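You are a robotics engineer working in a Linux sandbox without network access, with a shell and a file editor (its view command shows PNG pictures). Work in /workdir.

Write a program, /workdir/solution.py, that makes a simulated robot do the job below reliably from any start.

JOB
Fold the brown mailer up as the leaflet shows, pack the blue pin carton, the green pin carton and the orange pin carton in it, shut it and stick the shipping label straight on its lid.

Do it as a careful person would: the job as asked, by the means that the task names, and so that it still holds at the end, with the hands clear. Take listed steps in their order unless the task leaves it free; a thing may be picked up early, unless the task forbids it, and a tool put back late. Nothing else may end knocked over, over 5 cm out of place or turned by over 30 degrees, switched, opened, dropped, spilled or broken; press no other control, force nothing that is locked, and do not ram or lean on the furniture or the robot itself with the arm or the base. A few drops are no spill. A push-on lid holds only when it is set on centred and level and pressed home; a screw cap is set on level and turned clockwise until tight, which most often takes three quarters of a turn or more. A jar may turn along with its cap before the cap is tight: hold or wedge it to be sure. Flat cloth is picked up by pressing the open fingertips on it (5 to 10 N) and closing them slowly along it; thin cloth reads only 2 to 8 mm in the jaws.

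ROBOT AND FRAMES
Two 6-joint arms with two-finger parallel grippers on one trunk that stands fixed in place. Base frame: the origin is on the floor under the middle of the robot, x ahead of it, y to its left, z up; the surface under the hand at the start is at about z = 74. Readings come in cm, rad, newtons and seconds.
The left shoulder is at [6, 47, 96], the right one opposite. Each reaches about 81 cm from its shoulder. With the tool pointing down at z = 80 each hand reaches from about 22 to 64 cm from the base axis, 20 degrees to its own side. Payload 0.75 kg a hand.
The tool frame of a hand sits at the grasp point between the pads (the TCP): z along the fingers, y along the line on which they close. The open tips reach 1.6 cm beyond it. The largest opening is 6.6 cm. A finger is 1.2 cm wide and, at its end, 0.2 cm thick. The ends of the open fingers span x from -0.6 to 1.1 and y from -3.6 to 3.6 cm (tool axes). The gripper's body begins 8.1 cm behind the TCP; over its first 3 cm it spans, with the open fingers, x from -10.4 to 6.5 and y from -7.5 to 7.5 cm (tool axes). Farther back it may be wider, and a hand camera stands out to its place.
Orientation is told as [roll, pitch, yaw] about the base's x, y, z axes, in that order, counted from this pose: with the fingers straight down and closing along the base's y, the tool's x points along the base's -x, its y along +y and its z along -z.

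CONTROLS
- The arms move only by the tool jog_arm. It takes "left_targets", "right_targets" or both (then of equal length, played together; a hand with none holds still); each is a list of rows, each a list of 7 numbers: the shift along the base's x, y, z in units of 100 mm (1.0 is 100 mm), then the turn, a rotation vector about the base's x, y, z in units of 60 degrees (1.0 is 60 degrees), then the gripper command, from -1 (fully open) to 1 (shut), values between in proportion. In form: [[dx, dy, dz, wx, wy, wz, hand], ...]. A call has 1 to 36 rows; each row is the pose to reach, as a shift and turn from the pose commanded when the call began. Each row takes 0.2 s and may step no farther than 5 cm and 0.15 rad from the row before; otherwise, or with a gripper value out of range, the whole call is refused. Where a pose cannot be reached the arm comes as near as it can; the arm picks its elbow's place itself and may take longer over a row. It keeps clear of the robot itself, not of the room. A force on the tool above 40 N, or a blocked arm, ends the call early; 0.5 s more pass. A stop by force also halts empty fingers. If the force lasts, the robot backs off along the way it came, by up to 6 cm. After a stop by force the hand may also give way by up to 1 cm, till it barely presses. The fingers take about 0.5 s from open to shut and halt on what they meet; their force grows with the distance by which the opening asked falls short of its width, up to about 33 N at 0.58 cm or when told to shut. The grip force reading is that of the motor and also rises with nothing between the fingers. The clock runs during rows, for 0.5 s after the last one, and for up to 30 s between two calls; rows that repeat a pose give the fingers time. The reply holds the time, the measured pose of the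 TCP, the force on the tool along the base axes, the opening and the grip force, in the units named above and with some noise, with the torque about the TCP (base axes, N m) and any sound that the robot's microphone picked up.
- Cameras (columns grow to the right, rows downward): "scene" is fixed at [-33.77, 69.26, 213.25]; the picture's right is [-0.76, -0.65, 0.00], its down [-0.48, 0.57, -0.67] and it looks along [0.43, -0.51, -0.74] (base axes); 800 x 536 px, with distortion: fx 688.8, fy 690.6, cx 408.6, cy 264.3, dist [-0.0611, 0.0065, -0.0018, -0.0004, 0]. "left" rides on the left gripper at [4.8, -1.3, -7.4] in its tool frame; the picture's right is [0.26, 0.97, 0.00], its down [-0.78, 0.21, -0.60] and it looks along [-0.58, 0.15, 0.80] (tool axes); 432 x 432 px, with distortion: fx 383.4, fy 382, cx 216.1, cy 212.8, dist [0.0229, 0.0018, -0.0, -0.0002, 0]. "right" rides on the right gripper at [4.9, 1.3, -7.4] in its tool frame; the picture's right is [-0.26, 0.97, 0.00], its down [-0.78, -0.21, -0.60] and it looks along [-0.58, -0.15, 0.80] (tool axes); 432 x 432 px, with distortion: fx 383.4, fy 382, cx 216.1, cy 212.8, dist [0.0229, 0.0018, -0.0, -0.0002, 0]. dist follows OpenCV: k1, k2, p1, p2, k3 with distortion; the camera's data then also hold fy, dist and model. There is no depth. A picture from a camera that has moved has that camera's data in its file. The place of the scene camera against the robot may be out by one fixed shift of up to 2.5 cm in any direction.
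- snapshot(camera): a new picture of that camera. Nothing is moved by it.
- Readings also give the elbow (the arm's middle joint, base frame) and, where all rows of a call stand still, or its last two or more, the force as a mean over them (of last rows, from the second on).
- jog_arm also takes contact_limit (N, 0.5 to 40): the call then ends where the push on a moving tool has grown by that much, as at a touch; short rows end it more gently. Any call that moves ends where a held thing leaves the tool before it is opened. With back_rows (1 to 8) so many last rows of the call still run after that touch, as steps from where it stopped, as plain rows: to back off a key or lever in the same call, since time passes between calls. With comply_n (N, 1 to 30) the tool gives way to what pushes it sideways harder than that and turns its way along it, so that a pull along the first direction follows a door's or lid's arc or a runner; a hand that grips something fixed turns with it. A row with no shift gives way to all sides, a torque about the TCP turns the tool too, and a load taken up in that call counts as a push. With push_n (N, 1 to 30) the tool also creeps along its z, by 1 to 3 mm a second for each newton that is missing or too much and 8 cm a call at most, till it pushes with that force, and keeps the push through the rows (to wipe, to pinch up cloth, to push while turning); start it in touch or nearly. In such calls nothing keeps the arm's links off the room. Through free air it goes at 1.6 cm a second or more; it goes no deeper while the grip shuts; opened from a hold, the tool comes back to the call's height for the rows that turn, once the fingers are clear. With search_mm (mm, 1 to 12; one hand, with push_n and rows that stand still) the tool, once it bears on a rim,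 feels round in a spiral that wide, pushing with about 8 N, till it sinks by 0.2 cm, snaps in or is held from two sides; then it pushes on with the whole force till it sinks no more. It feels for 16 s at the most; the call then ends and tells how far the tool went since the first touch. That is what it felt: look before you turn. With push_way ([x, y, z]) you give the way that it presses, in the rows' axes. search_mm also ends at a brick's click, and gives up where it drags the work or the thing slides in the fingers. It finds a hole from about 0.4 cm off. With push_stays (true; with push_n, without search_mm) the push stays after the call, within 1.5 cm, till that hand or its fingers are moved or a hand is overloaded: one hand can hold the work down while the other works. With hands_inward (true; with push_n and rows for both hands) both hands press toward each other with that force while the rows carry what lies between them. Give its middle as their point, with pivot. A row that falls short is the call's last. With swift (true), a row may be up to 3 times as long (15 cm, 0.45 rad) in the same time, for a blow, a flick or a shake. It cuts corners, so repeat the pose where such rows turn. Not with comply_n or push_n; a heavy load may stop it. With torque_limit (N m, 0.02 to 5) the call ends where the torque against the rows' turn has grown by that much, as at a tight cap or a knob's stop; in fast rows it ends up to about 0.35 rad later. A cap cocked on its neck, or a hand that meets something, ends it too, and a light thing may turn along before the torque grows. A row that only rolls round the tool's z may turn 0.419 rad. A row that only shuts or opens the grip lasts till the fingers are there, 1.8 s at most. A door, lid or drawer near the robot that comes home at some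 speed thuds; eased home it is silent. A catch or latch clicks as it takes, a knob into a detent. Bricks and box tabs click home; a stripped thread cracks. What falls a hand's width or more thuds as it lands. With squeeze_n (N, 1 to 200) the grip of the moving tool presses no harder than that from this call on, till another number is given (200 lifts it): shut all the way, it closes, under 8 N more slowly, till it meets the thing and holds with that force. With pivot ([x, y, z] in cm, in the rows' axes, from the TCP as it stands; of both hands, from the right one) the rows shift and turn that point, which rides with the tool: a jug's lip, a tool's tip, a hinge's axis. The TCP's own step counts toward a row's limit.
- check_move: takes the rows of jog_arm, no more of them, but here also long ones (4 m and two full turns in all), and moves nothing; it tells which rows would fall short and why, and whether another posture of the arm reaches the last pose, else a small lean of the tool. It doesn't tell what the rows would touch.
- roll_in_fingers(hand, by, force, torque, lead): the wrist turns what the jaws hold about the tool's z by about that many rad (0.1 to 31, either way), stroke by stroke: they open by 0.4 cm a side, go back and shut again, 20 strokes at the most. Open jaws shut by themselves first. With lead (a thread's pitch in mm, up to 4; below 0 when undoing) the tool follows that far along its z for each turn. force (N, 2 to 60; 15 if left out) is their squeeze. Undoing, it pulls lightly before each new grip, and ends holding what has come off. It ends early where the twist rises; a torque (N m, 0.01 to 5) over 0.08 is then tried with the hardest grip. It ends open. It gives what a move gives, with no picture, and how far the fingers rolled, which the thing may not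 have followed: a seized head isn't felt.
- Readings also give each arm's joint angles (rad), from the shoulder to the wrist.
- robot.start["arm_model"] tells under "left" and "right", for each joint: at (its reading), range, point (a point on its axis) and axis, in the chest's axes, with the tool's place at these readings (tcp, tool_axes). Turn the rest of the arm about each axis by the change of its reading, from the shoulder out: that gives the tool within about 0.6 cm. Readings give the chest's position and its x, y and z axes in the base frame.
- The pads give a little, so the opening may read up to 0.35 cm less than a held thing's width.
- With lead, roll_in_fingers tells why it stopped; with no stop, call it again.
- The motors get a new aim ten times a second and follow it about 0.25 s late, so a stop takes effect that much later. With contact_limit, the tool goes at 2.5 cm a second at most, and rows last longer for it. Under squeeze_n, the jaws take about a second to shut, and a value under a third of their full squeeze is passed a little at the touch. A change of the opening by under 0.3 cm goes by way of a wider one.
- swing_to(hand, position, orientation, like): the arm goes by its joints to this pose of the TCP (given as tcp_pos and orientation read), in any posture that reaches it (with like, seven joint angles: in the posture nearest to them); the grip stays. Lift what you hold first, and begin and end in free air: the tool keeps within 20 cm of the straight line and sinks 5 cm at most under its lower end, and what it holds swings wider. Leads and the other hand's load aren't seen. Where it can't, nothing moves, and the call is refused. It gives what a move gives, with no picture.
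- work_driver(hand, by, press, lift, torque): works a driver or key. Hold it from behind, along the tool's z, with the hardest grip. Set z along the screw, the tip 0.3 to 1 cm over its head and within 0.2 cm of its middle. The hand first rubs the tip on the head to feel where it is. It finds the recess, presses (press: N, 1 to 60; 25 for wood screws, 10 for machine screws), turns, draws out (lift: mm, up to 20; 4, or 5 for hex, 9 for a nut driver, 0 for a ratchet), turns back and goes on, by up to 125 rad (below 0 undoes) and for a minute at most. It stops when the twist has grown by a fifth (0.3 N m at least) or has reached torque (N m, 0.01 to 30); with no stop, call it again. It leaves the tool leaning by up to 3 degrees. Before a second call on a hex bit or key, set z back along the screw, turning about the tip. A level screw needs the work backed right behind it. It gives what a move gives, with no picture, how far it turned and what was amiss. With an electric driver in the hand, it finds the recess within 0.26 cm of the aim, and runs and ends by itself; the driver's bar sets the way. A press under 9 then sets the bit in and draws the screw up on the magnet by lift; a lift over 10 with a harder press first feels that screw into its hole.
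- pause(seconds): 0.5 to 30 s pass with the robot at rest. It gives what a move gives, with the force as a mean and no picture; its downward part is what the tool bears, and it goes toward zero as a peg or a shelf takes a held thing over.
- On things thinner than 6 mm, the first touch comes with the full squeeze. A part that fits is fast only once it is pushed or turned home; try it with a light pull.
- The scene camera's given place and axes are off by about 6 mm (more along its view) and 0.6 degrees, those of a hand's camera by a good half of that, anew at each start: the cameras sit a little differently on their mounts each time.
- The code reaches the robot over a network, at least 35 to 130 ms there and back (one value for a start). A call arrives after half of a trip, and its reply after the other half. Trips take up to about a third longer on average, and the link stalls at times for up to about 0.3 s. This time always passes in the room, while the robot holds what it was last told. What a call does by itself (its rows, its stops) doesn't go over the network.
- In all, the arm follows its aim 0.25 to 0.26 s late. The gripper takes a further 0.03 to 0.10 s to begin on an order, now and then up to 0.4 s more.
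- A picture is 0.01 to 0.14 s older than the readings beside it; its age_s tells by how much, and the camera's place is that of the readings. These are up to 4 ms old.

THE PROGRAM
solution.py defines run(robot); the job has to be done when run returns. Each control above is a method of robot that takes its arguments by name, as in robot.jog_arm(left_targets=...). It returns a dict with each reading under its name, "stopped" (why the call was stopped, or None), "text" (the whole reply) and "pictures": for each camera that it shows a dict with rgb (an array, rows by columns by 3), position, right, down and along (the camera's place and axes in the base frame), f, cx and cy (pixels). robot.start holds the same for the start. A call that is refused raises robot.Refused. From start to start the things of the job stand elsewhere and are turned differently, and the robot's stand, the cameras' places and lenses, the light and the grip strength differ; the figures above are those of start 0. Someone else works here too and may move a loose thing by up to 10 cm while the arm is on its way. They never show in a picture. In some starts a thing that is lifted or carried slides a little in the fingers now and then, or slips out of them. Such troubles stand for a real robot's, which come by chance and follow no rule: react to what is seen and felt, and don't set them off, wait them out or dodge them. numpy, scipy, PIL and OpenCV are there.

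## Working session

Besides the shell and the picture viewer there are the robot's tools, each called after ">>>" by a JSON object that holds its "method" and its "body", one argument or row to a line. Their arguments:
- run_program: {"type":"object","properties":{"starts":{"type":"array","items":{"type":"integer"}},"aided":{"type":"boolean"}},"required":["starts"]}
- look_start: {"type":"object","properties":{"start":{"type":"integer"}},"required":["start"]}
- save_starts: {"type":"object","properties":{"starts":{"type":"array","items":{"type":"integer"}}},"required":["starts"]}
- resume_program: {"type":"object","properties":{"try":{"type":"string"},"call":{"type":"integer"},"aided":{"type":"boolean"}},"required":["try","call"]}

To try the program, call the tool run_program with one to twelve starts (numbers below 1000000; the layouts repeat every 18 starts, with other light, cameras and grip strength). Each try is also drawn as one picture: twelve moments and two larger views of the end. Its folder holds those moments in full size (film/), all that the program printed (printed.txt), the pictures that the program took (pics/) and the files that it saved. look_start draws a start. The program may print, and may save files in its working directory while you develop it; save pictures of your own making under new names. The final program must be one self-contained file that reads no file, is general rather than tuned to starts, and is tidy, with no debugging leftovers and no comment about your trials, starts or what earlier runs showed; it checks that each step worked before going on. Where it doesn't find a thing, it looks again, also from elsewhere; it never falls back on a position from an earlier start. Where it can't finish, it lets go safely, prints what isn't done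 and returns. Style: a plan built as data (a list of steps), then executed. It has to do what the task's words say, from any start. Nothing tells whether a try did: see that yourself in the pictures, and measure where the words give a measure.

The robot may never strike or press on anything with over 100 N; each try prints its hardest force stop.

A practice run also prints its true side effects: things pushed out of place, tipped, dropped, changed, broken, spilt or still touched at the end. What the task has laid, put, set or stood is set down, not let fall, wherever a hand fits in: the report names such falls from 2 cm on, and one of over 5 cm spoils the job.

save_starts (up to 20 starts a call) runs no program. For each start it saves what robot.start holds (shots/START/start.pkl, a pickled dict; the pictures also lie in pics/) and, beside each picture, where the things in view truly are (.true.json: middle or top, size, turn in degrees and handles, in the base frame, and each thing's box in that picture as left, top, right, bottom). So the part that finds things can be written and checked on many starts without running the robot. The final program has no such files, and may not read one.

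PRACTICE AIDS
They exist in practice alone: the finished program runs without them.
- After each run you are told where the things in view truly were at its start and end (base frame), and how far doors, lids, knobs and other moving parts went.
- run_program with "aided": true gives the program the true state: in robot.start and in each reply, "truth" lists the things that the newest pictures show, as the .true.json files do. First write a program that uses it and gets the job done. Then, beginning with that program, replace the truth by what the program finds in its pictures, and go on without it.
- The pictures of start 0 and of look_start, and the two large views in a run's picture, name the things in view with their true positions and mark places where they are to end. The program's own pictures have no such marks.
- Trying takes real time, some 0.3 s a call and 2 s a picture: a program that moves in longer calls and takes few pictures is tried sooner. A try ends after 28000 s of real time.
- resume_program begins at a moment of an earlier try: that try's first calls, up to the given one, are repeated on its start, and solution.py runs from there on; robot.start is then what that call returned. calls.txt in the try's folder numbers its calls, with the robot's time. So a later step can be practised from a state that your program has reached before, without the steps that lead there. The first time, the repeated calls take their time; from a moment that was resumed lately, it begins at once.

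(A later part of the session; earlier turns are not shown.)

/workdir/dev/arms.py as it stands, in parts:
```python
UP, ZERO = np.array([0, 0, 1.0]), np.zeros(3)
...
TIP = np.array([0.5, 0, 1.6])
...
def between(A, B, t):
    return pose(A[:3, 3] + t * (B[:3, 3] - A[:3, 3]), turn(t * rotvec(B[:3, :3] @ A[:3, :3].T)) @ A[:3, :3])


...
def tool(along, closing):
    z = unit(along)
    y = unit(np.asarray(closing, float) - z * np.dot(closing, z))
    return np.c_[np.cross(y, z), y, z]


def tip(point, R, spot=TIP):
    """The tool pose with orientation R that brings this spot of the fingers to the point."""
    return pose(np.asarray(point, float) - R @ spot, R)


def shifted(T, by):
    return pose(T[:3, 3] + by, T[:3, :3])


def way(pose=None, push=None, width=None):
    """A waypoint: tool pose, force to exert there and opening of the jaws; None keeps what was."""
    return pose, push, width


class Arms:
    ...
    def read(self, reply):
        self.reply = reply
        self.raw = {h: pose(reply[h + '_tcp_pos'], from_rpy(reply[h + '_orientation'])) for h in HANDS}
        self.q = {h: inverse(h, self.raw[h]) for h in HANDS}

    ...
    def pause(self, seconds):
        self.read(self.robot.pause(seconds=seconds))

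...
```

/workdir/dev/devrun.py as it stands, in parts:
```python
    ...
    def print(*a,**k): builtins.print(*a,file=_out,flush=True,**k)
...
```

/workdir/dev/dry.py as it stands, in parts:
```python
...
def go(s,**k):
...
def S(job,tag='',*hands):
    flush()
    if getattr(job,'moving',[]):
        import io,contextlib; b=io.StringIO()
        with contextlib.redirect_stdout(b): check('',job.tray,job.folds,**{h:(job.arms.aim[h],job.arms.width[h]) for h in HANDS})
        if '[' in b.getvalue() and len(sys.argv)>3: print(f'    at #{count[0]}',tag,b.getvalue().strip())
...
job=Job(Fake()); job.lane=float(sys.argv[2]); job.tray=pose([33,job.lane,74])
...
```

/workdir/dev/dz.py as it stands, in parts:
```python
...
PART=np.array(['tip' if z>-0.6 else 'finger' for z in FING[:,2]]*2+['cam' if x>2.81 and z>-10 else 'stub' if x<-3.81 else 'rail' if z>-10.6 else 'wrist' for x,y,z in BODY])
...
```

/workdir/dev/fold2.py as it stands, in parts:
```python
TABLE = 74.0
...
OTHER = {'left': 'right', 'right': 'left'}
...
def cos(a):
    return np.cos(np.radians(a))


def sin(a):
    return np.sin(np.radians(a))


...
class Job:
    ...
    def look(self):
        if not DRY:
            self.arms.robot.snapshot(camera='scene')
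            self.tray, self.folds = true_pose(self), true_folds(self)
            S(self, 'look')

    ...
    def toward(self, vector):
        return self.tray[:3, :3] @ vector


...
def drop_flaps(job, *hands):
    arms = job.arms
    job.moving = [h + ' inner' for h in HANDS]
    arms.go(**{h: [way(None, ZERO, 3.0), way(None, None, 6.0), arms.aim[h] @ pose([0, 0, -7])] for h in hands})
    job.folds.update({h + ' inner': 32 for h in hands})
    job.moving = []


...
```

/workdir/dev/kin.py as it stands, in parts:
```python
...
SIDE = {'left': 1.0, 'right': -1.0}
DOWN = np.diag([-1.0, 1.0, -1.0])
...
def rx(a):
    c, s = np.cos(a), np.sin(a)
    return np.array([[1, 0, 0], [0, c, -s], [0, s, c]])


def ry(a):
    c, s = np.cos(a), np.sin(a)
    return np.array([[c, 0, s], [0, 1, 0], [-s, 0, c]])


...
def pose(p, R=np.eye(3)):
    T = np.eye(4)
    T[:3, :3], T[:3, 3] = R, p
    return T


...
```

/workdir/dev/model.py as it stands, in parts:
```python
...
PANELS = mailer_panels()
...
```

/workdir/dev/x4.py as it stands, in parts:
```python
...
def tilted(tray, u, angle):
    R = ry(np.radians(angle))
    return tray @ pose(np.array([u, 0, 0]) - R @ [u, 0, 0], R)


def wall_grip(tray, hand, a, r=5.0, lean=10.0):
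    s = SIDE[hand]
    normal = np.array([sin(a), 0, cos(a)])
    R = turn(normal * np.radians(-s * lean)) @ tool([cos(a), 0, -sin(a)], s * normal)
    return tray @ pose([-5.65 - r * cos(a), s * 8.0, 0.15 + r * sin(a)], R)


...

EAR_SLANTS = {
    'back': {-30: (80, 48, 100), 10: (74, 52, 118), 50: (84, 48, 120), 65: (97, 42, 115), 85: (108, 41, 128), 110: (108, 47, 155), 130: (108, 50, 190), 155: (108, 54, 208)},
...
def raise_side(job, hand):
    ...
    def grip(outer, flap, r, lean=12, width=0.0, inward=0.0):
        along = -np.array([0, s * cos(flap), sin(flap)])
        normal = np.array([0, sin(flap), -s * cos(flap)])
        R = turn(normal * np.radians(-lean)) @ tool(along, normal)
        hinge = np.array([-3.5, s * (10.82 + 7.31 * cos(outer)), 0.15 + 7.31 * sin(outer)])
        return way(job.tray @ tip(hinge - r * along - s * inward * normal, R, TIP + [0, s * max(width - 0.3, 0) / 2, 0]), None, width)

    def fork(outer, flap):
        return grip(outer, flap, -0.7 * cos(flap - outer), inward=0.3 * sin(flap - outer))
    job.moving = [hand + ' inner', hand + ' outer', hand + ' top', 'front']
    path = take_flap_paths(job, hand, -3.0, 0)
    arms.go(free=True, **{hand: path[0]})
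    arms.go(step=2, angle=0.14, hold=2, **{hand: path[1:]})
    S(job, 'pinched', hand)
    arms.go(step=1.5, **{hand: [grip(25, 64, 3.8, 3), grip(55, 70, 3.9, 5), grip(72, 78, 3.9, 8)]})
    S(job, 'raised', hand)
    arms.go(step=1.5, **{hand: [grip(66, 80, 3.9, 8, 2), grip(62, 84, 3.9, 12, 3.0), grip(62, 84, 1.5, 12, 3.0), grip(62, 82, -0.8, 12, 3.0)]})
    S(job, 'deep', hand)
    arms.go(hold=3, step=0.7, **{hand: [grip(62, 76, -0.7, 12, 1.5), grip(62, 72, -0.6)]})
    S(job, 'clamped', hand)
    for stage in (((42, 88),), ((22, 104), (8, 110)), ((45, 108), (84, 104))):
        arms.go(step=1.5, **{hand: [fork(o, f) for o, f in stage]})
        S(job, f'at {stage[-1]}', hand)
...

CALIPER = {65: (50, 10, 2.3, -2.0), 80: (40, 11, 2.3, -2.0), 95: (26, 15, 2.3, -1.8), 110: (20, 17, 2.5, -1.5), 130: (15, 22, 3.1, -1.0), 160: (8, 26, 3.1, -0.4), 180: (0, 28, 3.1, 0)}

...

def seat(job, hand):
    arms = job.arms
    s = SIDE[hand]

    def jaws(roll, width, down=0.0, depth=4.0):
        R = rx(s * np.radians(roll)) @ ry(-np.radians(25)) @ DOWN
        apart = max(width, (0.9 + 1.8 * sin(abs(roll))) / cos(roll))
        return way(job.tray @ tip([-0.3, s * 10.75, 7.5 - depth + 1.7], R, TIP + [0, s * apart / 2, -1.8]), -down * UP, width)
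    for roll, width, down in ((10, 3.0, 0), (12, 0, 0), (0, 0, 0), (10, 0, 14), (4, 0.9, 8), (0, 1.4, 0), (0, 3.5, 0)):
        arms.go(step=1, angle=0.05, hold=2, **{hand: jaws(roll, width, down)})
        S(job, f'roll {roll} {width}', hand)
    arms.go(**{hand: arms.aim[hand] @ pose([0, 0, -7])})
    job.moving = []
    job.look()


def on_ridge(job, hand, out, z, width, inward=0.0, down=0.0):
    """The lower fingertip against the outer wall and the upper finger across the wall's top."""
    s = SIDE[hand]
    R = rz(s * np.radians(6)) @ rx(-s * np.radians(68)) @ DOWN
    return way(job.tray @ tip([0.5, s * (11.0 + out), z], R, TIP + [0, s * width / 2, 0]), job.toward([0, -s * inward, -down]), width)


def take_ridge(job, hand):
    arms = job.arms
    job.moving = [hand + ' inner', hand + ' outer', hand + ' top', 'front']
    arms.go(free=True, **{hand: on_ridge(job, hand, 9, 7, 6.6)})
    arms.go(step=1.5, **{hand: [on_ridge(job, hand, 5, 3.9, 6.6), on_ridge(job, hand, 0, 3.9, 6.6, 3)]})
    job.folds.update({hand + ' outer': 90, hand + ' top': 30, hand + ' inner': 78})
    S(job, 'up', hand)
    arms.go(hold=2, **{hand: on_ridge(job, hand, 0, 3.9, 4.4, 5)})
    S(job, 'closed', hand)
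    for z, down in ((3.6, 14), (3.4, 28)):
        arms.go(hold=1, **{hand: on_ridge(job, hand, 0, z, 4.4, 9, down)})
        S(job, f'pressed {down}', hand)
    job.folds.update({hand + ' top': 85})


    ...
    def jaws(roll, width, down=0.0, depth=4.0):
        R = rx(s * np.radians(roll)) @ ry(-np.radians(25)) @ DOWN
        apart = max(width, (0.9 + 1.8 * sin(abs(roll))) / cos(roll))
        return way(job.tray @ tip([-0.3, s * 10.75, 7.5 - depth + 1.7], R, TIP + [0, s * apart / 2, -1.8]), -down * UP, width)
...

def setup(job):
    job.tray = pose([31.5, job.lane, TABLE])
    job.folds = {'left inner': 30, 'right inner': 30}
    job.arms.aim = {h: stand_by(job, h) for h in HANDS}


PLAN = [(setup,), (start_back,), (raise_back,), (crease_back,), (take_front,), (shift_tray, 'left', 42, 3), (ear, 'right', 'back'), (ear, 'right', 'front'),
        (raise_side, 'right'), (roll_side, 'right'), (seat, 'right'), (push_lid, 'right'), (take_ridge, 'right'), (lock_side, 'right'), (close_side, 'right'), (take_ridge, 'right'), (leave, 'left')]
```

```bash
cd /workdir; cat $(ls -d runs/* | tail -1)/out.txt | cut -c1-240; cat dev/fold2.py
```

```text
== lock_side_right call 118 t 208.9
[119] pressed r: e[-0.17  0.12 -0.56] F[ 2. -1. 32.] w5.04 | [42.3, 3.5, 74.1] y2 t0 front=91 back=90 Li~29 Lbe~-17 Ro=88 Rt=80 Ri=64 Rfe=89 Rbe=89
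[120] eased r: e[ 0.19 -0.23 -0.45] F[ 1. -1. -4.] w6.59 | [42.4, 3.5, 74.2] y2 t0 front=92 back=90 Li~29 Lbe~-17 Ro=84 Rt=41 Ri=70 Rfe=89 Rbe=89
[121] astride r: e[-0.07  0.02 -0.1 ] F[-2. -4.  2.] w3.91 | [42.2, 3.5, 74.1] y1 t0 front=91 back=89 Li~29 Lbe=-17 Ro=90 Rt=45 Ri=81 Rfe=90 Rbe=90
[122] bend r: e[-0.15  0.12 -0.03] F[-2. -3.  1.] w2.29 | [42.4, 3.6, 74.1] y2 t0 front=91 back=89 Li~29 Lbe~-17 Ro=89 Rt=55 Ri=103 Rfe=90 Rbe=89
== close_side_right call 122 t 216.7
[123] roll 0 2.2 r: e[-0.18 -0.04 -0.02] F[-5. -5.  3.] w2.21 | [42.4, 3.6, 74.1] y2 t0 front=91 back=89 Li~29 Lbe~-17 Ro=90 Rt=56 Ri=106 Rfe=90 Rbe=90
[124] roll 0 0 r: e[ 0.12  0.11 -0.11] F[ 2.  5. -1.] w0.86 | [42.5, 3.7, 74.1] y2 t0 front=91 back=89 Li~29 Lbe~-17 Ro=90 Rt=62 Ri=118 Rfe=90 Rbe=90
[125] roll 6 0 r: e[-0.    0.08 -0.12] F[-2. -4. 10.] w0.88 | [42.5, 3.7, 74.1] y2 t0 front=91 back=89 Li~29 Lbe~-17 Ro=90 Rt=62 Ri=118 Rfe=90 Rbe=90
[126] roll 0 1.0 r: e[-0.3   0.06 -0.58] F[3. 6. 0.] w1.05 | [42.5, 3.7, 74.1] y2 t0 front=91 back=89 Li~29 Lbe~-17 Ro=90 Rt=61 Ri=117 Rfe=90 Rbe=90
[127] roll 0 1.6 r: e[ 0.1  -0.1  -0.02] F[-1. -2.  0.] w1.6 | [42.5, 3.7, 74.1] y3 t0 front=91 back=89 Li~29 Lbe~-17 Ro=90 Rt=60 Ri=112 Rfe=90 Rbe=90
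[128] roll 0 3.5 r: e[ 0.11 -0.09  0.05] F[-3. -5.  2.] w3.53 | [42.5, 3.7, 74.1] y3 t0 front=91 back=89 Li~29 Lbe~-17 Ro=88 Rt=52 Ri=96 Rfe=89 Rbe=89
[130] look | [42.4, 3.7, 74.1] y2 t0 front=92 back=89 Li~29 Lbe~-17 Ro=51 Rt=41 Ri=74 Rfe=88 Rbe=86
== take_ridge_right2 call 130 t 227.8
[132] up r: e[-0.02  0.04 -0.09] F[-6. -9.  5.] w6.57 | [42.4, 3.7, 74.1] y2 t0 front=91 back=86 Li~29 Lbe~-17 Ro=90 Rt=40 Ri=74 Rfe=90 Rbe=90
[133] closed r: e[ 0.1   0.14 -0.06] F[ 1. -2.  2.] w4.41 | [42.5, 3.8, 74.1] y2 t0 front=91 back=86 Li~29 Lbe~-17 Ro=90 Rt=40 Ri=74 Rfe=90 Rbe=90
[134] pressed 14 r: e[-0.04  0.01 -0.4 ] F[ 5. -3. 12.] w4.56 | [42.5, 3.8, 74.1] y2 t0 front=91 back=86 Li~29 Lbe~-17 Ro=89 Rt=63 Ri=74 Rfe=90 Rbe=89
[135] pressed 28 r: e[-0.25  0.08 -0.6 ] F[ 3. -1. 22.] w4.91 | [42.5, 3.8, 74.1] y2 t0 front=91 back=86 Li~29 Lbe~-17 Ro=89 Rt=77 Ri=76 Rfe=90 Rbe=89
== leave_left call 135 t 237.2


TABLE = 74.0
U, V = np.array([1.0, 0, 0]), np.array([0, 1.0, 0])
OTHER = {'left': 'right', 'right': 'left'}
USE_OFF = True
FLAP = 64
NOSAVE = ('arms',)


def cos(a):
    return np.cos(np.radians(a))


def sin(a):
    return np.sin(np.radians(a))


def leaning(azimuth, lean):
    """The pointing direction of a tool whose wrist leans by so many degrees toward this azimuth."""
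    return -np.array([cos(azimuth) * sin(lean), sin(azimuth) * sin(lean), cos(lean)])


class Job:
    def __init__(self, robot):
        self.arms = Arms(robot)
        self.tray, self.folds, self.lane = None, {}, 3.0

    def look(self):
        if not DRY:
            self.arms.robot.snapshot(camera='scene')
            self.tray, self.folds = true_pose(self), true_folds(self)
            S(self, 'look')

    def aimed(self, point, along, closing, spot=TIP):
        return self.tray @ tip(point, tool(along, closing), spot)

    def toward(self, vector):
        return self.tray[:3, :3] @ vector


def stand_by(job, hand):
    s = SIDE[hand]
    return job.aimed([-5, s * 24, 14], leaning(s * 100, 15), V)


def press(job, force, width=0.0, rise=6.0, **poses):
    arms = job.arms
    arms.go(free=True, **{h: way(shifted(T, rise * UP), ZERO, width) for h, T in poses.items()})
    arms.go(step=2, **{h: shifted(T, 0.6 * UP) for h, T in poses.items()})
    arms.settle(*poses)
    arms.go(step=0.4, **{h: way(T, -6 * UP) for h, T in poses.items()})
    arms.go(**{h: way(arms.at(h), -force * UP) for h in poses})
    S(job, 'press', *poses)


def let_go(job, *hands, rise=11.0):
    arms = job.arms
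    if hands:
        arms.go(**{h: [way(None, ZERO), shifted(arms.aim[h], rise * UP)] for h in hands})


def wall_hold(job, hand):
    s = SIDE[hand]
    return job.aimed([0.5, s * 17.3, CARD], leaning(s * 90, 45), s * U, np.array([1.0, 0, 1.6]))


def base_hold(job, hand):
    s = SIDE[hand]
    return job.aimed([-1.0, s * 6.0, CARD], leaning(s * 115, 5), -V)


def slide(job, goal, hands, carried=()):
    arms, start = job.arms, job.tray
    paths = {}
    for h in hands + carried:
        grip = inv(start) @ arms.aim[h]
        poses = [between(start, goal, t) @ grip for t in np.linspace(0, 1, 5)]
        down = arms.push[h] * UP
        paths[h] = [way(B, down + 0.4 * abs(down[2]) * unit(B[:3, 3] - A[:3, 3])) for A, B in zip(poses, poses[1:])] + [way(None, down)]
    arms.go(step=1.5, angle=0.06, **paths)
    job.tray = goal
    S(job, 'slid', *hands)


def place_blank(job):
    job.look()
    press(job, 10, 4.0, **{h: job.aimed([0, s * 13.5, CARD], leaning(s * 90, 20), s * U, np.array([1.0, 0, 1.6])) for h, s in SIDE.items()})
    slide(job, pose([32, job.lane, TABLE]), HANDS)
    let_go(job, *HANDS)
    job.look()


def squeeze_flaps(job, angle=75, load=10.0):
    """Presses on the edges of both side flaps at once, so that they buckle up at their inner creases."""
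    arms = job.arms
    slip = {h: np.zeros(3) for h in HANDS}

    def finger(hand, a, back=0.0, up=0.0):
        s = SIDE[hand]
        point = [0.5, s * (18.7 + (7.27 + back) * cos(a)), (7.27 + back) * sin(a) + up] + slip[hand]
        return job.aimed(point, leaning(s * 90, 10 + 0.2 * a), V, TIP + [0, s * 3.3, 0])

    def astray(hand):
        return job.tray[:3, :3].T @ (arms.at(hand)[:3, 3] - finger(hand, 0)[:3, 3])

    def thrust(hand, a, force):
        return job.toward([0, -SIDE[hand] * force * cos(a), -force * sin(a)])
    arms.go(free=True, **{h: way(finger(h, 0, 1.0, 6), ZERO, 6.6) for h in HANDS})
    arms.go(step=2, **{h: finger(h, 0, 1.0, 0.6) for h in HANDS})
    arms.settle(*HANDS, within=0.2)
    arms.go(step=0.4, **{h: way(finger(h, 0, 1.0), -7 * UP) for h in HANDS})
    for h in HANDS:
        slip[h] += astray(h) * UP
    S(job, f'land', *HANDS)
    arms.go(step=0.3, **{h: [way(finger(h, 0), thrust(h, 0, load) - 5 * UP), way(None, thrust(h, 0, load) - 2 * UP)] for h in HANDS})
    for h in HANDS:
        slip[h] += astray(h) * V
    S(job, f'load {slip}', *HANDS)
    job.moving = [h + ' inner' for h in HANDS]
    arms.go(step=1, **{h: [way(finger(h, a), thrust(h, a, load - a / 20) + UP * cos(a)) for a in np.linspace(0, angle, 9)[1:]] for h in HANDS})
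    job.folds.update({h + ' inner': angle for h in HANDS})
    S(job, 'up', *HANDS)
    arms.go(step=1.5, **{h: way(finger(h, angle, 1.5), ZERO) for h in HANDS})
    job.folds.update({h + ' inner': 32 for h in HANDS})
    S(job, 'off', *HANDS)


def flap_grip(job, hand, u, lean, angle=FLAP, r=4.8, out=0.0):
    s = SIDE[hand]
    along = -np.array([0, s * cos(angle), sin(angle)])
    normal = np.array([0, sin(angle), -s * cos(angle)])
    R = turn(normal * np.radians(lean)) @ tool(along, normal)
    return job.tray @ pose([u, s * 18.7, 0.15] - r * along + s * out * normal, R)


def take_flap_paths(job, hand, u, lean):
    s = SIDE[hand]
    grip = flap_grip(job, hand, u, lean)
    spot = TIP + [0, s * 3.3, 0]
    outside = [tip(apply(job.tray, [u, s * v, h]), grip[:3, :3], spot) for v, h in ((27.2, 6), (27.0, 1.2))]
    return [way(outside[0], ZERO, 6.6), outside[1], flap_grip(job, hand, u, lean, r=5.1, out=1.0), way(grip, None, 2.0), way(None, None, 0.0)]


def rock(job, u, angle):
    """Rocks the blank that both hands hold over the crease at u, so that the table bends the wall beyond it."""
    arms = job.arms
    grips = {h: inv(job.tray) @ arms.aim[h] for h in HANDS}
    job.moving = list(PANELS)

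    def at(hand, a):
        R = ry(np.radians(a) * np.sign(u))
        return way(job.tray @ pose(np.array([u, 0, 0]) - R @ [u, 0, 0], R) @ grips[hand], job.toward([np.sign(u) * 2.0 * (a > 0), 0, -7 if a > 0 else -2]))
    arms.go(step=2, angle=0.1, hold=6, **{h: [at(h, a) for a in np.linspace(0, angle, 6)] for h in HANDS})
    S(job, 'rocked', *HANDS)
    arms.go(step=2, angle=0.13, **{h: [at(h, a) for a in np.linspace(angle, 0, 5)[1:]] for h in HANDS})
    job.folds['back' if u > 0 else 'front'] = 0.5 * (angle - 7)
    job.moving = []
    S(job, 'flat', *HANDS)


def drop_flaps(job, *hands):
    arms = job.arms
    job.moving = [h + ' inner' for h in HANDS]
    arms.go(**{h: [way(None, ZERO, 3.0), way(None, None, 6.0), arms.aim[h] @ pose([0, 0, -7])] for h in hands})
    job.folds.update({h + ' inner': 32 for h in hands})
    job.moving = []


def bear_down(job, hand, force):
    arms = job.arms
    arms.go(step=0.4, **{hand: way(shifted(arms.aim[hand], -0.7 * UP), -6 * UP)})
    arms.go(**{hand: way(arms.at(hand), -force * UP)})
    S(job, 'bears', hand)


def start_back(job):
    arms = job.arms
    job.moving = [h + ' inner' for h in HANDS]
    arms.go(step=2, angle=0.14, hold=2, **{h: take_flap_paths(job, h, 3.7, -3) for h in HANDS})
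    job.folds.update({h + ' inner': FLAP for h in HANDS})
    S(job, 'pinched', *HANDS)
    rock(job, 5.65, 55)
    drop_flaps(job, 'left')
    job.moving = [h + ' inner' for h in HANDS]
    bear_down(job, 'right', 12)
    job.look()


def raise_back(job):
    arms = job.arms

    def finger(a, off=0.8, v=7.3):
        along = leaning(np.interp(a, (30, 70, 110, 150), (95, 90, 75, 62)), np.interp(a, (25, 55, 150), (63, 75, 68)))
        return job.aimed([5.65 + 22.6 * cos(a) + off * sin(a), v, 0.15 + 22.6 * sin(a) - off * cos(a)], along, U)
    arms.go(free=True, left=way(shifted(finger(22, 5.5, 15.5), 6 * UP), ZERO, 0.0))
    arms.go(left=[finger(22, 5.5, 12), finger(22, 5.5)])
    S(job, 'under', 'left')
    job.moving = list(PANELS)
    for stage in (np.linspace(22, 90, 7), np.linspace(100, 146, 5)):
        arms.go(step=3, left=[finger(a) for a in stage])
        job.folds['back'] = min(stage[-1], 137)
        S(job, 'raising', 'left', 'right')
    arms.pause(9)
    S(job, 'held', 'left')
    arms.go(left=[finger(a) for a in range(135, 64, -10)] + [finger(65, v=21)])
    job.folds['back'] = 79
    job.moving = []
    job.look()


def carry(job):
    arms = job.arms
    goal = pose([44, job.lane, TABLE])
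    grip = inv(job.tray) @ arms.aim['right']
    arms.go(free=True, left=stand_by(job, 'left'), right=way(None, ZERO))
    job.moving = list(PANELS)
    arms.go(step=2, right=shifted(goal @ grip, 0.3 * UP))
    job.tray = goal
    drop_flaps(job, 'right')
    job.look()


def lift_front(job, angle=70, load=12.0):
    arms = job.arms
    slip = np.zeros(3)

    def finger(a, back=0.0, up=0.0):
        point = [-5.65 - (7.3 + back) * cos(a), -8.3, (7.3 + back) * sin(a) + up] + slip
        return job.tray @ tip(point, ry(-np.radians(9 + 0.15 * a)) @ tool(leaning(90, 18), U), np.array([1.0, -1.5, 1.6]))

    def astray():
        return job.tray[:3, :3].T @ (arms.at('left')[:3, 3] - finger(0)[:3, 3])

    def thrust(a):
        return job.toward([load * cos(a), 0, -load * sin(a)])
    hold = job.aimed([2.7, -10.7, CARD], leaning(-94, 50), -U, np.array([1.0, 0, 1.6]))
    arms.go(free=True, left=[job.aimed([-12, 20, 12], leaning(100, 15), V), way(finger(0, 1.0, 6), ZERO, 3.0)], right=[stand_by(job, 'right'), shifted(hold, job.toward([-2, -4, 8]))])
    press(job, 22, rise=4, right=hold)
    arms.go(step=2, left=finger(0, 1.0, 0.6))
    arms.settle('left', within=0.2)
    arms.go(step=0.4, left=way(finger(0, 1.0), -7 * UP))
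    slip += astray() * UP
    S(job, 'land', 'left')
    down = arms.push['right']
    arms.go(step=0.3, left=[way(finger(0), thrust(0) - 5 * UP), way(None, thrust(0) - 2 * UP)], right=way(None, down - 0.6 * thrust(0)))
    slip += astray() * U
    S(job, f'load {slip}', 'left', 'right')
    job.moving = ['front']
    angles = np.linspace(0, angle, 9)[1:]
    arms.go(step=1, left=[way(finger(a), thrust(a) + 2.5 * UP * cos(a)) for a in angles], right=[way(None, down - 0.6 * thrust(0) * cos(a)) for a in angles])
    job.folds['front'] = angle
    S(job, 'up', 'left', 'right')
    arms.go(step=1.5, left=way(finger(angle, 1.5), ZERO), right=way(None, down))
    job.folds['front'] = 33
    job.moving = []
    S(job, 'off', 'left')


def bend_front(job):
    arms = job.arms

    def finger(a, r=5.5, off=0.4):
        R = ry(-np.radians(np.interp(a, (25, 70, 140), (14, 24, 15)))) @ tool(leaning(90, 18), U)
        return job.tray @ tip([-5.65 - r * cos(a) - off * sin(a), -7.5, 0.15 + r * sin(a) - off * cos(a)], R)
    arms.go(step=2.5, left=[way(finger(42, 10.5), None, 0.0), finger(15, 8.8)])
    job.moving = ['front']
    for stage, end in (([finger(22, 7.2), finger(35, 6.0)] + [finger(a) for a in np.linspace(50, 90, 4)], 90), ([finger(a) for a in np.linspace(105, 142, 4)], 137)):
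        arms.go(step=1.2, left=stage)
        job.folds['front'] = end
        S(job, 'front', 'left', 'right')
    arms.pause(9)
    S(job, 'held', 'left')
    arms.go(step=1.5, left=[finger(a) for a in (120, 100, 80)] + [finger(70, 5.5, 1.5), shifted(finger(70, 5.5, 1.5), 6 * UP)])
    job.folds['front'] = 80
    job.moving = []
    job.look()


def ear_finger(job, hand, wall, a, up=0.0):
    s, w = SIDE[hand], 1 if wall == 'back' else -1
    frame = panel_frames(job.folds)[wall]
    point = apply(frame, [w * (5.65 + 4.6), s * (10.49 + 4.0 * cos(a) + 0.6 * sin(a)), 0.15 + 4.0 * sin(a) - 0.6 * cos(a)]) + up * UP
    if wall == 'front':
        return job.aimed(point, leaning(s * 90, 20), s * U)
    azimuth, lean, roll = (np.interp(a, (10, 50, 95, 150), k) for k in ((95, 105, 150, 182), (48, 36, 24, 31), (-15, -30, -45, -40)))
    along = leaning(s * azimuth, lean)
    return job.aimed(point, along, turn(along * np.radians(s * roll)) @ np.cross(UP, along))


def fold_ears(job, hand):
    arms, s = job.arms, SIDE[hand]
    for wall in ('back', 'front'):
        name = f'{hand} {wall} ear'
        start = ear_finger(job, hand, wall, -15)
        outside = shifted(start, job.toward([0, s * 4, 2.5]))
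        arms.go(free=True, **{hand: [way(shifted(outside, job.toward([-3, s * 3, 4])), ZERO, 0.0), outside]})
        arms.go(step=2, **{hand: start})
        job.moving = [name]
        arms.go(step=1.3, **{hand: [ear_finger(job, hand, wall, a) for a in np.linspace(5, 165, 9)]})
        job.folds[name] = 160
        S(job, name, hand)
        arms.pause(2)
        arms.go(step=1.5, **{hand: [ear_finger(job, hand, wall, 130), ear_finger(job, hand, wall, 100, 1)]})
        job.folds[name] = 88
        job.moving = []
        arms.go(**{hand: shifted(arms.aim[hand], job.toward([0, s * 6, 5]))})
        S(job, 'off', hand)
    job.look()


def hold_base(job, hand):
    arms = job.arms
    let_go(job, *[h for h in HANDS if arms.push[h].any()])
    arms.go(free=True, **{h: stand_by(job, h) for h in HANDS})
    arms.go(free=True, **{hand: way(shifted(base_hold(job, hand), job.toward([-5, SIDE[hand] * 14, 13])), ZERO, 0.0)})
    press(job, 18, rise=11, **{hand: base_hold(job, hand)})


def roll_side(job, hand):
    arms, s, holder = job.arms, SIDE[hand], OTHER[hand]

    arms.go(free=True, **{hand: stand_by(job, hand)})

    def finger(outer, inner, r, tilt, width=0.0, off=0.4):
        flap = outer + inner
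        point = [-1.5, s * (10.82 + 7.75 * cos(outer) + r * cos(flap) + off * sin(flap)), 0.15 + 7.75 * sin(outer) + r * sin(flap) - off * cos(flap)]
        R = rx(-s * np.radians(tilt)) @ tool(leaning(180, min(4 + 0.5 * outer, 22)), V)
        return way(job.tray @ tip(point, R, TIP - [0, s * width / 2, 0]), None, width)
    start = job.folds[hand + ' inner'] + job.folds.get(hand + ' top', 0)
    job.moving = [hand + ' inner', hand + ' outer', hand + ' top']
    arms.go(step=2.5, **{hand: [finger(0, start, 11, 22, off=2), finger(0, start, 7.5, 22, off=2), finger(0, start, 4.5, 22, off=1.5)]})
    for stage in ([finger(0, 80, 4.5, 20), finger(15, 85, 4.6, 16), finger(30, 85, 4.6, 12)], [finger(a, 85, 4.8, 8) for a in (45, 60, 75, 90)]):
        arms.go(step=1.2, **{hand: stage})
        S(job, 'outer', hand)
    job.folds.update({hand + ' outer': 90, hand + ' inner': 85})
    arms.go(step=1.2, **{hand: [finger(90, 85, 5, 0, 0.0), finger(90, 85, 5.2, 0, 3.3), finger(90, 85, 5.2, 0, 6.6)]})
    S(job, 'opened', hand)

    def jaws(z, width, v):
        return way(job.aimed([-1.5, s * v, z], leaning(180, 22), V), None, width)
    arms.go(**{holder: [way(None, ZERO), shifted(arms.aim[holder], 4 * UP), shifted(arms.aim[holder], job.toward([0, -s * 2, 9]))]})
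    arms.go(free=True, **{holder: shifted(arms.aim[holder], job.toward([-4, -s * 10, 2]))})
    arms.go(step=1.2, **{hand: jaws(3.5, 6.6, 8.7)})
    job.folds[hand + ' inner'] = 135
    S(job, 'down', hand)
    arms.go(step=0.4, hold=3, **{hand: jaws(3.0, 0.0, 10.47)})
    job.folds.update({hand + ' top': 90, hand + ' inner': 90})
    S(job, 'squeezed', hand)
    arms.go(hold=1, **{hand: jaws(3.0, 3.0, 10.47)})
    arms.go(**{hand: jaws(11, 3.0, 10.47)})
    job.moving = []
    job.look()


def carton_grip(centre, yaw, hand='left'):
    for lean in range(0, 41, 5):
        best = []
        for flip in (0, 180):
            long = np.array([cos(yaw + flip), sin(yaw + flip), 0])
            home = np.sign(long @ (np.array([6, 47, 0]) - centre))
            T = tip([centre[0], centre[1], TABLE + 0.45], tool(-UP - np.tan(np.radians(lean)) * home * long, np.cross(UP, long)))
            if reachable(hand, T) and reachable(hand, shifted(T, 8 * UP + 1.5 * unit(T[:3, 3] - [6, 47, 96]))):
                best.append((abs(inverse(hand, T)[5]), flip, T))
        if best:
            return min(best)[2]


def park(job):
    arms = job.arms
    job.look()
    if DRY:
        return
    for x in (42, 34, 26):
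        for attempt in range(3):
            job.look()
            things = sorted((t for n, t in arms.robot.truth.items() if n.endswith('carton') and t['centre'][1] < 42), key=lambda t: -t['centre'][1])
            if not things:
                return
            t = things[0]
            c = np.array(t['centre'])
            grip = carton_grip(c, t['yaw'])
            arms.go(free=True, left=way(shifted(grip, 5 * UP), ZERO, 5.5))
            arms.go(step=2, left=[grip, way(None, None, 0.0)], hold=3)
            S(job, t['name'], 'left')
            held = inv(pose(c, rz(np.radians(t['yaw'])))) @ grip
            spots = [pose([x, 48, c[2] + 0.15], rz(np.radians(a))) @ held for a in (90, -90)]
            spot = min((T for T in spots if reachable('left', T)), key=lambda T: abs(inverse('left', T)[5] - inverse('left', grip)[5]))
            try:
                arms.go(left=[shifted(grip, 2.8 * UP), shifted(spot, 2.8 * UP), shifted(spot, UP), spot], hold=1)
            except Trouble:
                arms.go(left=way(shifted(arms.aim['left'], 6 * UP), None, 5.5))
                arms.go(free=True, left=pose([35, 45, 90], DOWN))
                continue
            arms.go(left=[way(None, None, 5.0), way(), shifted(spot, 6 * UP)])
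            break


PLAN = [(park,), (place_blank,), (squeeze_flaps,), (start_back,), (raise_back,), (carry,), (lift_front,), (bend_front,), (fold_ears, 'left'), (hold_base, 'left'), (fold_ears, 'right'), (roll_side, 'right'), (hold_base, 'right'), (roll_side, 'left')]
```

```bash
cd /workdir/dev; cp x4.py x4_old.py; python3 - <<'E'
s=open('x4.py').read()
def cut(s,a,b,new):
    i=s.index(a); j=s.index(b); return s[:i]+new+s[j:]
s=cut(s,"    drop_flaps(job, 'right')\n    job.moving = list(PANELS)\n    goal","EAR_SLANTS = {",'''    goal = pose([41.5, job.lane, TABLE])
    trays = [(tilted(between(flat, goal, t), 5.65, tilt * k), a) for t, k, a in ((0.4, 0.75, 20), (0.8, 0.4, 45), (1, 0.05, 75))]
    arms.go(step=2, left=[wall_grip(T, 'left', a) for T, a in trays], right=[T @ grip for T, a in trays])
    job.tray, job.folds['front'] = goal, 75
    S(job, 'down', 'left', 'right')
    arms.go(step=1, left=[way(wall_grip(goal, 'left', 90), -5 * UP), wall_grip(goal, 'left', 100)], right=way(goal @ grip, -12 * UP))
    job.folds['front'] = 100
    S(job, 'over', 'left', 'right')


def crease_front(job):
    arms = job.arms

    def finger(a, lean, width=4.0, off=0.25, r=5.5, force=0.0):
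        R = ry(-np.radians(lean)) @ wall_grip(np.eye(4), 'left', 90)[:3, :3]
        point = [-5.65 - r * cos(a) - off * sin(a), 7.0, 0.15 + r * sin(a) - off * cos(a)]
        return way(job.tray @ tip(point, R, TIP - [0, width / 2, 0]), job.toward([force * sin(a), 0, force * cos(a)]), width)
    job.moving = list(PANELS)
    arms.go(step=1.2, left=[finger(100, -8, 1.0, r=3.8), finger(100, 5, 4.0, r=4.2), finger(104, 25, r=4.8), finger(125, 38, force=4)])
    job.folds['front'] = 125
    S(job, 'tip', 'left', 'right')
    for a in (140, 152, 159, 165):
        arms.go(step=1, hold=1, left=finger(a, 42, 3.0, force=np.interp(a, (130, 148), (4, 14))))
        job.folds['front'] = min(a, 150)
        S(job, f'press {a}', 'left', 'right')
        job.look()
        if job.folds['front'] > 152:
            break
    arms.pause(3)
    arms.go(step=1.5, left=[finger(130, 38), finger(100, 25, r=5.0), finger(80, 12, r=4.5)])
    job.folds['front'] = 88
    job.look()
    arms.go(step=1.5, hold=2, left=[way(wall_grip(job.tray, 'left', 90), None, 3.0), way(None, None, 0.0)])
    drop_flaps(job, 'right')
    arms.go(right=shifted(arms.aim['right'], [0, -3, 6]))
    job.look()


''')
s=cut(s,"    arms.go(step=1.5, **{hand: [grip(25, 64, 3.8, 3)","CALIPER =",'''    arms.go(step=1.5, **{hand: [grip(25, 64, 3.8, 3), grip(55, 70, 3.9, 5), grip(80, 78, 3.9)]})
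    S(job, 'raised', hand)
    arms.go(step=2, **{hand: [grip(45, 72, 3.9), grip(38, 68, 3.9, 12, 3.0), grip(36, 66, 9.5, 12, 4.0)]})
    job.folds.update({hand + ' outer': 33, hand + ' inner': 30})
    job.look()


''')
s=cut(s,"def seat(job, hand)","def on_ridge",'''def jaws(job, hand, width, depth=4.0):
    R = ry(-np.radians(25)) @ DOWN
    return way(job.tray @ tip([-0.3, SIDE[hand] * 10.75, 7.5 - depth + 1.7], R, TIP + [0, SIDE[hand] * max(width, 0.9) / 2, -1.8]), ZERO, width)


def seat(job, hand):
    arms = job.arms
    arms.go(step=1, hold=2, **{hand: [jaws(job, hand, 2.4), jaws(job, hand, 0)]})
    S(job, 'squeezed', hand)
    arms.go(**{hand: [jaws(job, hand, 3.5), jaws(job, hand, 3.5, -3)]})
    job.moving = []
    job.look()


''')
s=cut(s,"    for z, down in ((3.6, 14), (3.4, 28)):","def setup(job)",'''    arms.go(hold=1, **{hand: on_ridge(job, hand, 0, 3.6, 4.4, 5, 12)})
    S(job, 'pressed', hand)
    job.folds.update({hand + ' top': 45})


def lock_side(job, hand):
    arms, holder, s = job.arms, OTHER[hand], SIDE[hand]

    def finger(bend, push=0.0, off=0.3, r=5.0):
        R = ry(-np.radians(10)) @ rx(s * np.radians(np.interp(bend, (90, 150), (20, 35)))) @ tool(-UP, -s * U)
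        point = [-1.5, s * (10.2 - r * sin(bend) + off * cos(bend)), 7.75 + r * cos(bend) + off * sin(bend)]
        return way(job.tray @ tip(point, R, np.array([0.0, 0, 1.6])), job.toward([0, s * push, 0]), 0.0)
    job.moving = [hand + ' inner', hand + ' outer', hand + ' top', 'front']
    arms.go(**{holder: [way(None, ZERO), way(None, None, 3.0), way(), shifted(arms.aim[holder], 5.5 * UP)]})
    S(job, 'let go', hand, holder)
    arms.go(step=2, **{holder: [finger(90, off=1.5), finger(120), finger(150)]})
    S(job, 'near', hand, holder)
    for bend, push in ((170, 2), (180, 6)):
        arms.go(step=0.6, hold=1, **{holder: finger(bend, push), hand: on_ridge(job, hand, 0, 3.6, 4.4, 3 + push, 8)})
        S(job, f'shut {bend}', hand, holder)
    job.folds.update({hand + ' top': 70, hand + ' inner': 110})
    for down, push in ((20, 6), (32, 6), (32, 12)):
        arms.go(hold=2, **{hand: on_ridge(job, hand, 0, 3.4, 4.4, 3 + push, down), holder: finger(180, push)})
        S(job, f'pressed {down}', hand, holder)
    arms.go(step=1, **{holder: finger(160), hand: on_ridge(job, hand, 0, 3.4, 4.4, 2, 25)})
    S(job, 'off', hand, holder)
    arms.go(step=1.5, **{hand: [on_ridge(job, hand, 0, 3.8, 4.4), on_ridge(job, hand, 0.5, 4.2, 6.0), on_ridge(job, hand, 6, 6, 6.0)], holder: [finger(130, off=1), finger(90, off=3)]})
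    job.look()


''')
s=s.replace("(take_front,), (shift","(take_front,), (crease_front,), (shift").replace("(close_side, 'right'), (take_ridge, 'right'), (leave, 'left')]","]")
open('x4.py','w').write(s)
E
cat dry.py mk.py; python3 dry.py fold2.py,x1.py,x4.py 3; python3 - <<'E'
import pickle,glob
for t in ('033','034','035'):
    f=glob.glob(f'/workdir/runs/{t}*/marks.pkl')
    if f: print(t,{k:pickle.loads(v)[0] for k,v in pickle.load(open(f[0],'rb')).items()})
E
```

```text
import sys
from scipy.spatial import cKDTree
from PIL import Image
DRY=True; RESUME=None; STOP=None
src=open('/workdir/dev/dz.py').read()
exec(''.join(open('/workdir/dev/'+f).read() for f in ['kin.py','arms.py','model.py']+sys.argv[1].split(',')+['devrun.py']))
exec(src[src.index('def loft'):].replace('def hand(','def handpts(').replace('=hand(T,w)','=handpts(T,w)').replace('pr(hand(T,w))','pr(handpts(T,w))'))
class Fake:
    Refused=ValueError; truth={}
    start={'left_tcp_pos':[34.3,8.5,101],'right_tcp_pos':[33,-25,107],'left_orientation':[0,0,0],'right_orientation':[0,0,0],'left_grip_width':6.6,'right_grip_width':6.6,'clock':0}
clock=[0]; ROWS={}; ims=[]; DRAW=[int(x) for x in sys.argv[3].split(',')] if len(sys.argv)>3 else []; count=[0]
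_commands=Arms.commands
def commands(s,h,rows,moving): ROWS[h]=(rows,moving); return _commands(s,h,rows,moving)
Arms.commands=commands
_go=Arms.go
def go(s,**k):
    before=dict(job.folds); _go(s,**k); count[0]+=1
    mv=set(getattr(job,'moving',[]))
    for n,(p,*_) in PANELS.items():
        if p in mv and not p in('front','back') or (p in mv and p=='back' and 'lid' in mv) or (p in mv and p=='front' and len(mv)==1): mv.add(n)
    F=panel_frames(job.folds); worst={}; m=PART!='tip'
    def rep(k,D,i): 
        j=np.argmin(np.where(m,D,99))
        if D[j]<worst.get(k,(0.7,))[0]: worst[k]=(D[j],PART[j],i)
    n=len(ROWS['left'][0])
    for i in range(n):
        PP={}
        for h in HANDS:
            T,f,w=ROWS[h][0][i]; P=PP[h]=handpts(T,w)
            if not ROWS[h][1] or all(np.allclose(r[0],T) for r in ROWS[h][0]) and n>1: continue
            q=inverse(h,T); d=np.linalg.norm(T[:3,3]-T[:3,2]*WRIST-[6,47*SIDE[h],96])
            if d>58.5: worst[h[0]+' far']=min(worst.get(h[0]+' far',(0,)),(-d,'',i))
            if q[4]<0.3: worst[h[0]+' sing']=min(worst.get(h[0]+' sing',(9,)),(q[4],'',i))
            if abs(q[5])>2.9 or q[4]>2.1 or abs(q[3])>2.8: worst[h[0]+' lim']=(0,str(q),i)
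            rep(h[0]+' table',P[:,2]-74,i); rep(h[0]+' plate',np.hypot(np.maximum(P[:,0]-19,0),np.maximum(P[:,2]-83,0))-0.5,i)
            rep(h[0]+' feeder',np.hypot(np.maximum(P[:,1]-(job.lane-35),0),np.maximum(P[:,2]-81.6,0)),i) if getattr(job,'feeder_check',True) else 0
            for nm,M in F.items():
                if nm not in mv: rep(h[0]+' '+nm,pdist(apply(inv(job.tray@M),P),PANELS[nm][3]),i)
        g=cKDTree(PP['left']).query(PP['right'],distance_upper_bound=3)[0].min()
        if g<worst.get('hands',(1.8,))[0]: worst['hands']=(g,'',i)
    if worst: print(f'  #{count[0]} line {sys._getframe(1).f_lineno-LINE0} {sys._getframe(1).f_code.co_name} n={n}:',' '.join(f'[{k} {v[0]:.1f} {v[1]}@{v[2]}]' for k,v in worst.items()))
    if count[0] in DRAW: PEND.append(1)
PEND=[]
def flush():
    if PEND: PEND.clear(); ims.append(draw(job.tray,job.folds,**{h:(job.arms.aim[h],job.arms.width[h]) for h in HANDS}))
def S(job,tag='',*hands):
    flush()
    if getattr(job,'moving',[]):
        import io,contextlib; b=io.StringIO()
        with contextlib.redirect_stdout(b): check('',job.tray,job.folds,**{h:(job.arms.aim[h],job.arms.width[h]) for h in HANDS})
        if '[' in b.getvalue() and len(sys.argv)>3: print(f'    at #{count[0]}',tag,b.getvalue().strip())
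LINE0=''.join(open('/workdir/dev/'+f).read() for f in ['kin.py','arms.py','model.py']).count('\n')
Arms.go=go
def joints(h,T):
    q=inverse(h,T)
    if q is None: raise Trouble(f'{h} {T[:3,3]} unreachable')
    return q
def send(s,c,swift):
    for h in HANDS:
        prev=s.command[h]
        for T,_ in c[h]:
            d,a=gap(prev,T); prev=T
            if d>(15 if swift else 5) or a>(0.45 if swift else 0.15): print('  ROW TOO LONG',count[0]+1,h,round(d,1),round(a,2))
        s.command[h]=prev; s.q[h]=inverse(h,s.aim[h])
    clock[0]+=0.2*len(c['left'])+0.65
Arms.send=send
Arms.pause=lambda s,seconds: clock.__setitem__(0,clock[0]+seconds)
job=Job(Fake()); job.lane=float(sys.argv[2]); job.tray=pose([33,job.lane,74])
for p in PLAN:
    print('==',p[0].__name__,p[1:],round(clock[0]),'#',count[0]); p[0](job,*p[1:])
print('end',clock[0])
if ims: save(ims)
import sys,pickle,glob
a=sys.argv[1:]; res=None; stop=None
if '%' in a: i=a.index('%'); stop=a[i+1]; a=a[:i]+a[i+2:]
if '@' in a:
    i=a.index('@'); t,m=a[i+1],a[i+2]; first=a[i+3] if len(a)>i+3 else m; a=a[:i]
    d=glob.glob(f'/workdir/runs/{t}*')[0]; M=pickle.load(open(d+'/marks.pkl','rb')); res=(m,M[m],first)
    print('try',d.split('/')[-1],'call',pickle.loads(M[m])[0])
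open('/workdir/solution.py','w').write(f'RESUME={res!r}\nDRY=False\nSTOP={stop!r}\n'+''.join(open(f).read() for f in ['kin.py','arms.py','model.py']+a+['devrun.py']))
== setup () 0 # 0
== start_back () 0 # 0
  ROW TOO LONG 1 left 23.8 0.31
  ROW TOO LONG 1 right 20.1 0.3
  #1 line 180 start_back n=15: [r feeder 0.2 rail@8]
== raise_back () 13 # 6
  #8 line 570 raise_back n=4: [l left wing 0.4 rail@3]
== crease_back () 21 # 9
== take_front () 36 # 13
== crease_front () 48 # 18
== shift_tray ('left', 42, 3) 65 # 27
== ear ('right', 'back') 68 # 30
  #34 line 701 ear n=2: [r right inner 0.7 finger@0] [r right wing 0.3 cam@1]
  #35 line 701 ear n=9: [r right wing 0.0 cam@0] [r right inner 0.0 stub@5]
  #36 line 701 ear n=10: [r right wing 0.0 cam@3] [r back 0.3 finger@9] [r lid 0.4 rail@9]
  #37 line 705 ear n=14: [r right wing 0.0 cam@2] [r right inner 0.7 stub@11]
== ear ('right', 'front') 86 # 38
  #43 line 701 ear n=6: [r right inner 0.7 rail@0]
  #44 line 701 ear n=6: [r right back ear 0.7 finger@3] [r front 0.0 finger@4]
  #45 line 705 ear n=6: [r front 0.1 finger@0] [r right back ear 0.7 finger@1]
== raise_side ('right',) 99 # 46
  #48 line 737 raise_side n=9: [r feeder 0.3 rail@2]
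== roll_side ('right',) 108 # 50
  #56 line 766 roll_side n=2: [r right front ear 0.6 finger@1]
== seat ('right',) 118 # 56
  #57 line 779 seat n=5: [r right front ear 0.0 finger@2] [r lid 0.5 stub@1] [r tuck 0.5 stub@1] [r right back ear 0.5 finger@2] [hands 1.5 @1]
  #58 line 781 seat n=3: [r lid 0.5 stub@0] [r tuck 0.5 stub@0] [r right front ear 0.1 finger@0] [r right back ear 0.6 finger@0] [hands 0.9 @1]
== push_lid ('right',) 121 # 58
== take_ridge ('right',) 129 # 60
== lock_side ('right',) 136 # 64
  #65 line 815 lock_side n=9: [l left front ear 0.2 finger@0]
  #67 line 820 lock_side n=4: [hands 1.2 @2]
  #68 line 820 lock_side n=3: [hands 0.5 @1]
  #69 line 824 lock_side n=4: [hands 0.5 @0]
  #70 line 824 lock_side n=4: [hands 0.5 @0]
  #71 line 824 lock_side n=3: [hands 0.5 @0]
  #72 line 826 lock_side n=3: [hands 0.9 @0]
end 152.24999999999997
033 {'raise_back': 38, 'crease_back': 41, 'take_front': 53, 'ear_right_back': 63, 'ear_right_front': 73, 'push_lid_right': 83}
034 {'shift_tray_left_42_3': 63, 'ear_right_back': 67, 'ear_right_front': 77, 'push_lid_right': 87, 'raise_side_right': 90, 'roll_side_right': 95, 'seat_right': 101, 'leave_left': 110, 'end': 112}
035 {'shift_tray_left_42_3': 63, 'ear_right_back': 67, 'ear_right_front': 77, 'push_lid_right': 87, 'raise_side_right': 90}
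```

```bash
cd /workdir/dev; python3 - <<'E'
s=open('dry.py').read()
s=s.replace("g=cKDTree(PP['left']).query(PP['right'],distance_upper_bound=3)[0].min()\n        if g<worst.get('hands',(1.8,))[0]: worst['hands']=(g,'',i)","gg,ii=cKDTree(PP['left']).query(PP['right'],distance_upper_bound=3); g=gg.min()\n        if g<worst.get('hands',(2.2,))[0]: worst['hands']=(g,PART[ii[gg.argmin()]]+'-'+PART[gg.argmin()],i)")
open('dry.py','w').write(s)
E
sed -i 's/np.interp(bend, (90, 150), (20, 35))/np.interp(bend, (90, 150), (22, 42))/; s/R = ry(-np.radians(10)) @ rx(s/R = ry(-np.radians(14)) @ rx(s/; s/point = \[-1.5, s \* (10.2/point = [-0.8, s * (10.2/' x4.py; python3 dry.py fold2.py,x1.py,x4.py 3 | tail -9; python3 mk.py fold2.py x1.py x4.py @ 033 take_front
```

```text
  #66 line 817 lock_side n=11: [l lid 0.6 rail@10]
  #67 line 820 lock_side n=4: [l lid 0.6 rail@2] [hands 1.6 finger-tip@2]
  #68 line 820 lock_side n=3: [l lid 0.6 rail@1] [hands 0.9 finger-tip@1]
  #69 line 824 lock_side n=4: [hands 0.8 finger-tip@1]
  #70 line 824 lock_side n=4: [hands 0.8 finger-tip@0]
  #71 line 824 lock_side n=3: [hands 0.8 finger-tip@0]
  #72 line 826 lock_side n=3: [l lid 0.6 rail@0] [hands 1.3 finger-tip@0]
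  #73 line 828 lock_side n=13: [l lid 0.6 rail@0]
end 152.24999999999997
try 033_start7 call 53
```

```bash
cd /workdir/dev; sed -i 's/(90, 150), (22, 42))/(90, 150), (22, 37))/; s/R = ry(-np.radians(14)) @ rx(s/R = ry(-np.radians(12)) @ rx(s/; s/point = \[-0.8, s \* (10.2/point = [-1.5, s * (10.2/' x4.py; python3 mk.py fold2.py x1.py x4.py @ 033 take_front
```

```text
try 033_start7 call 53
```

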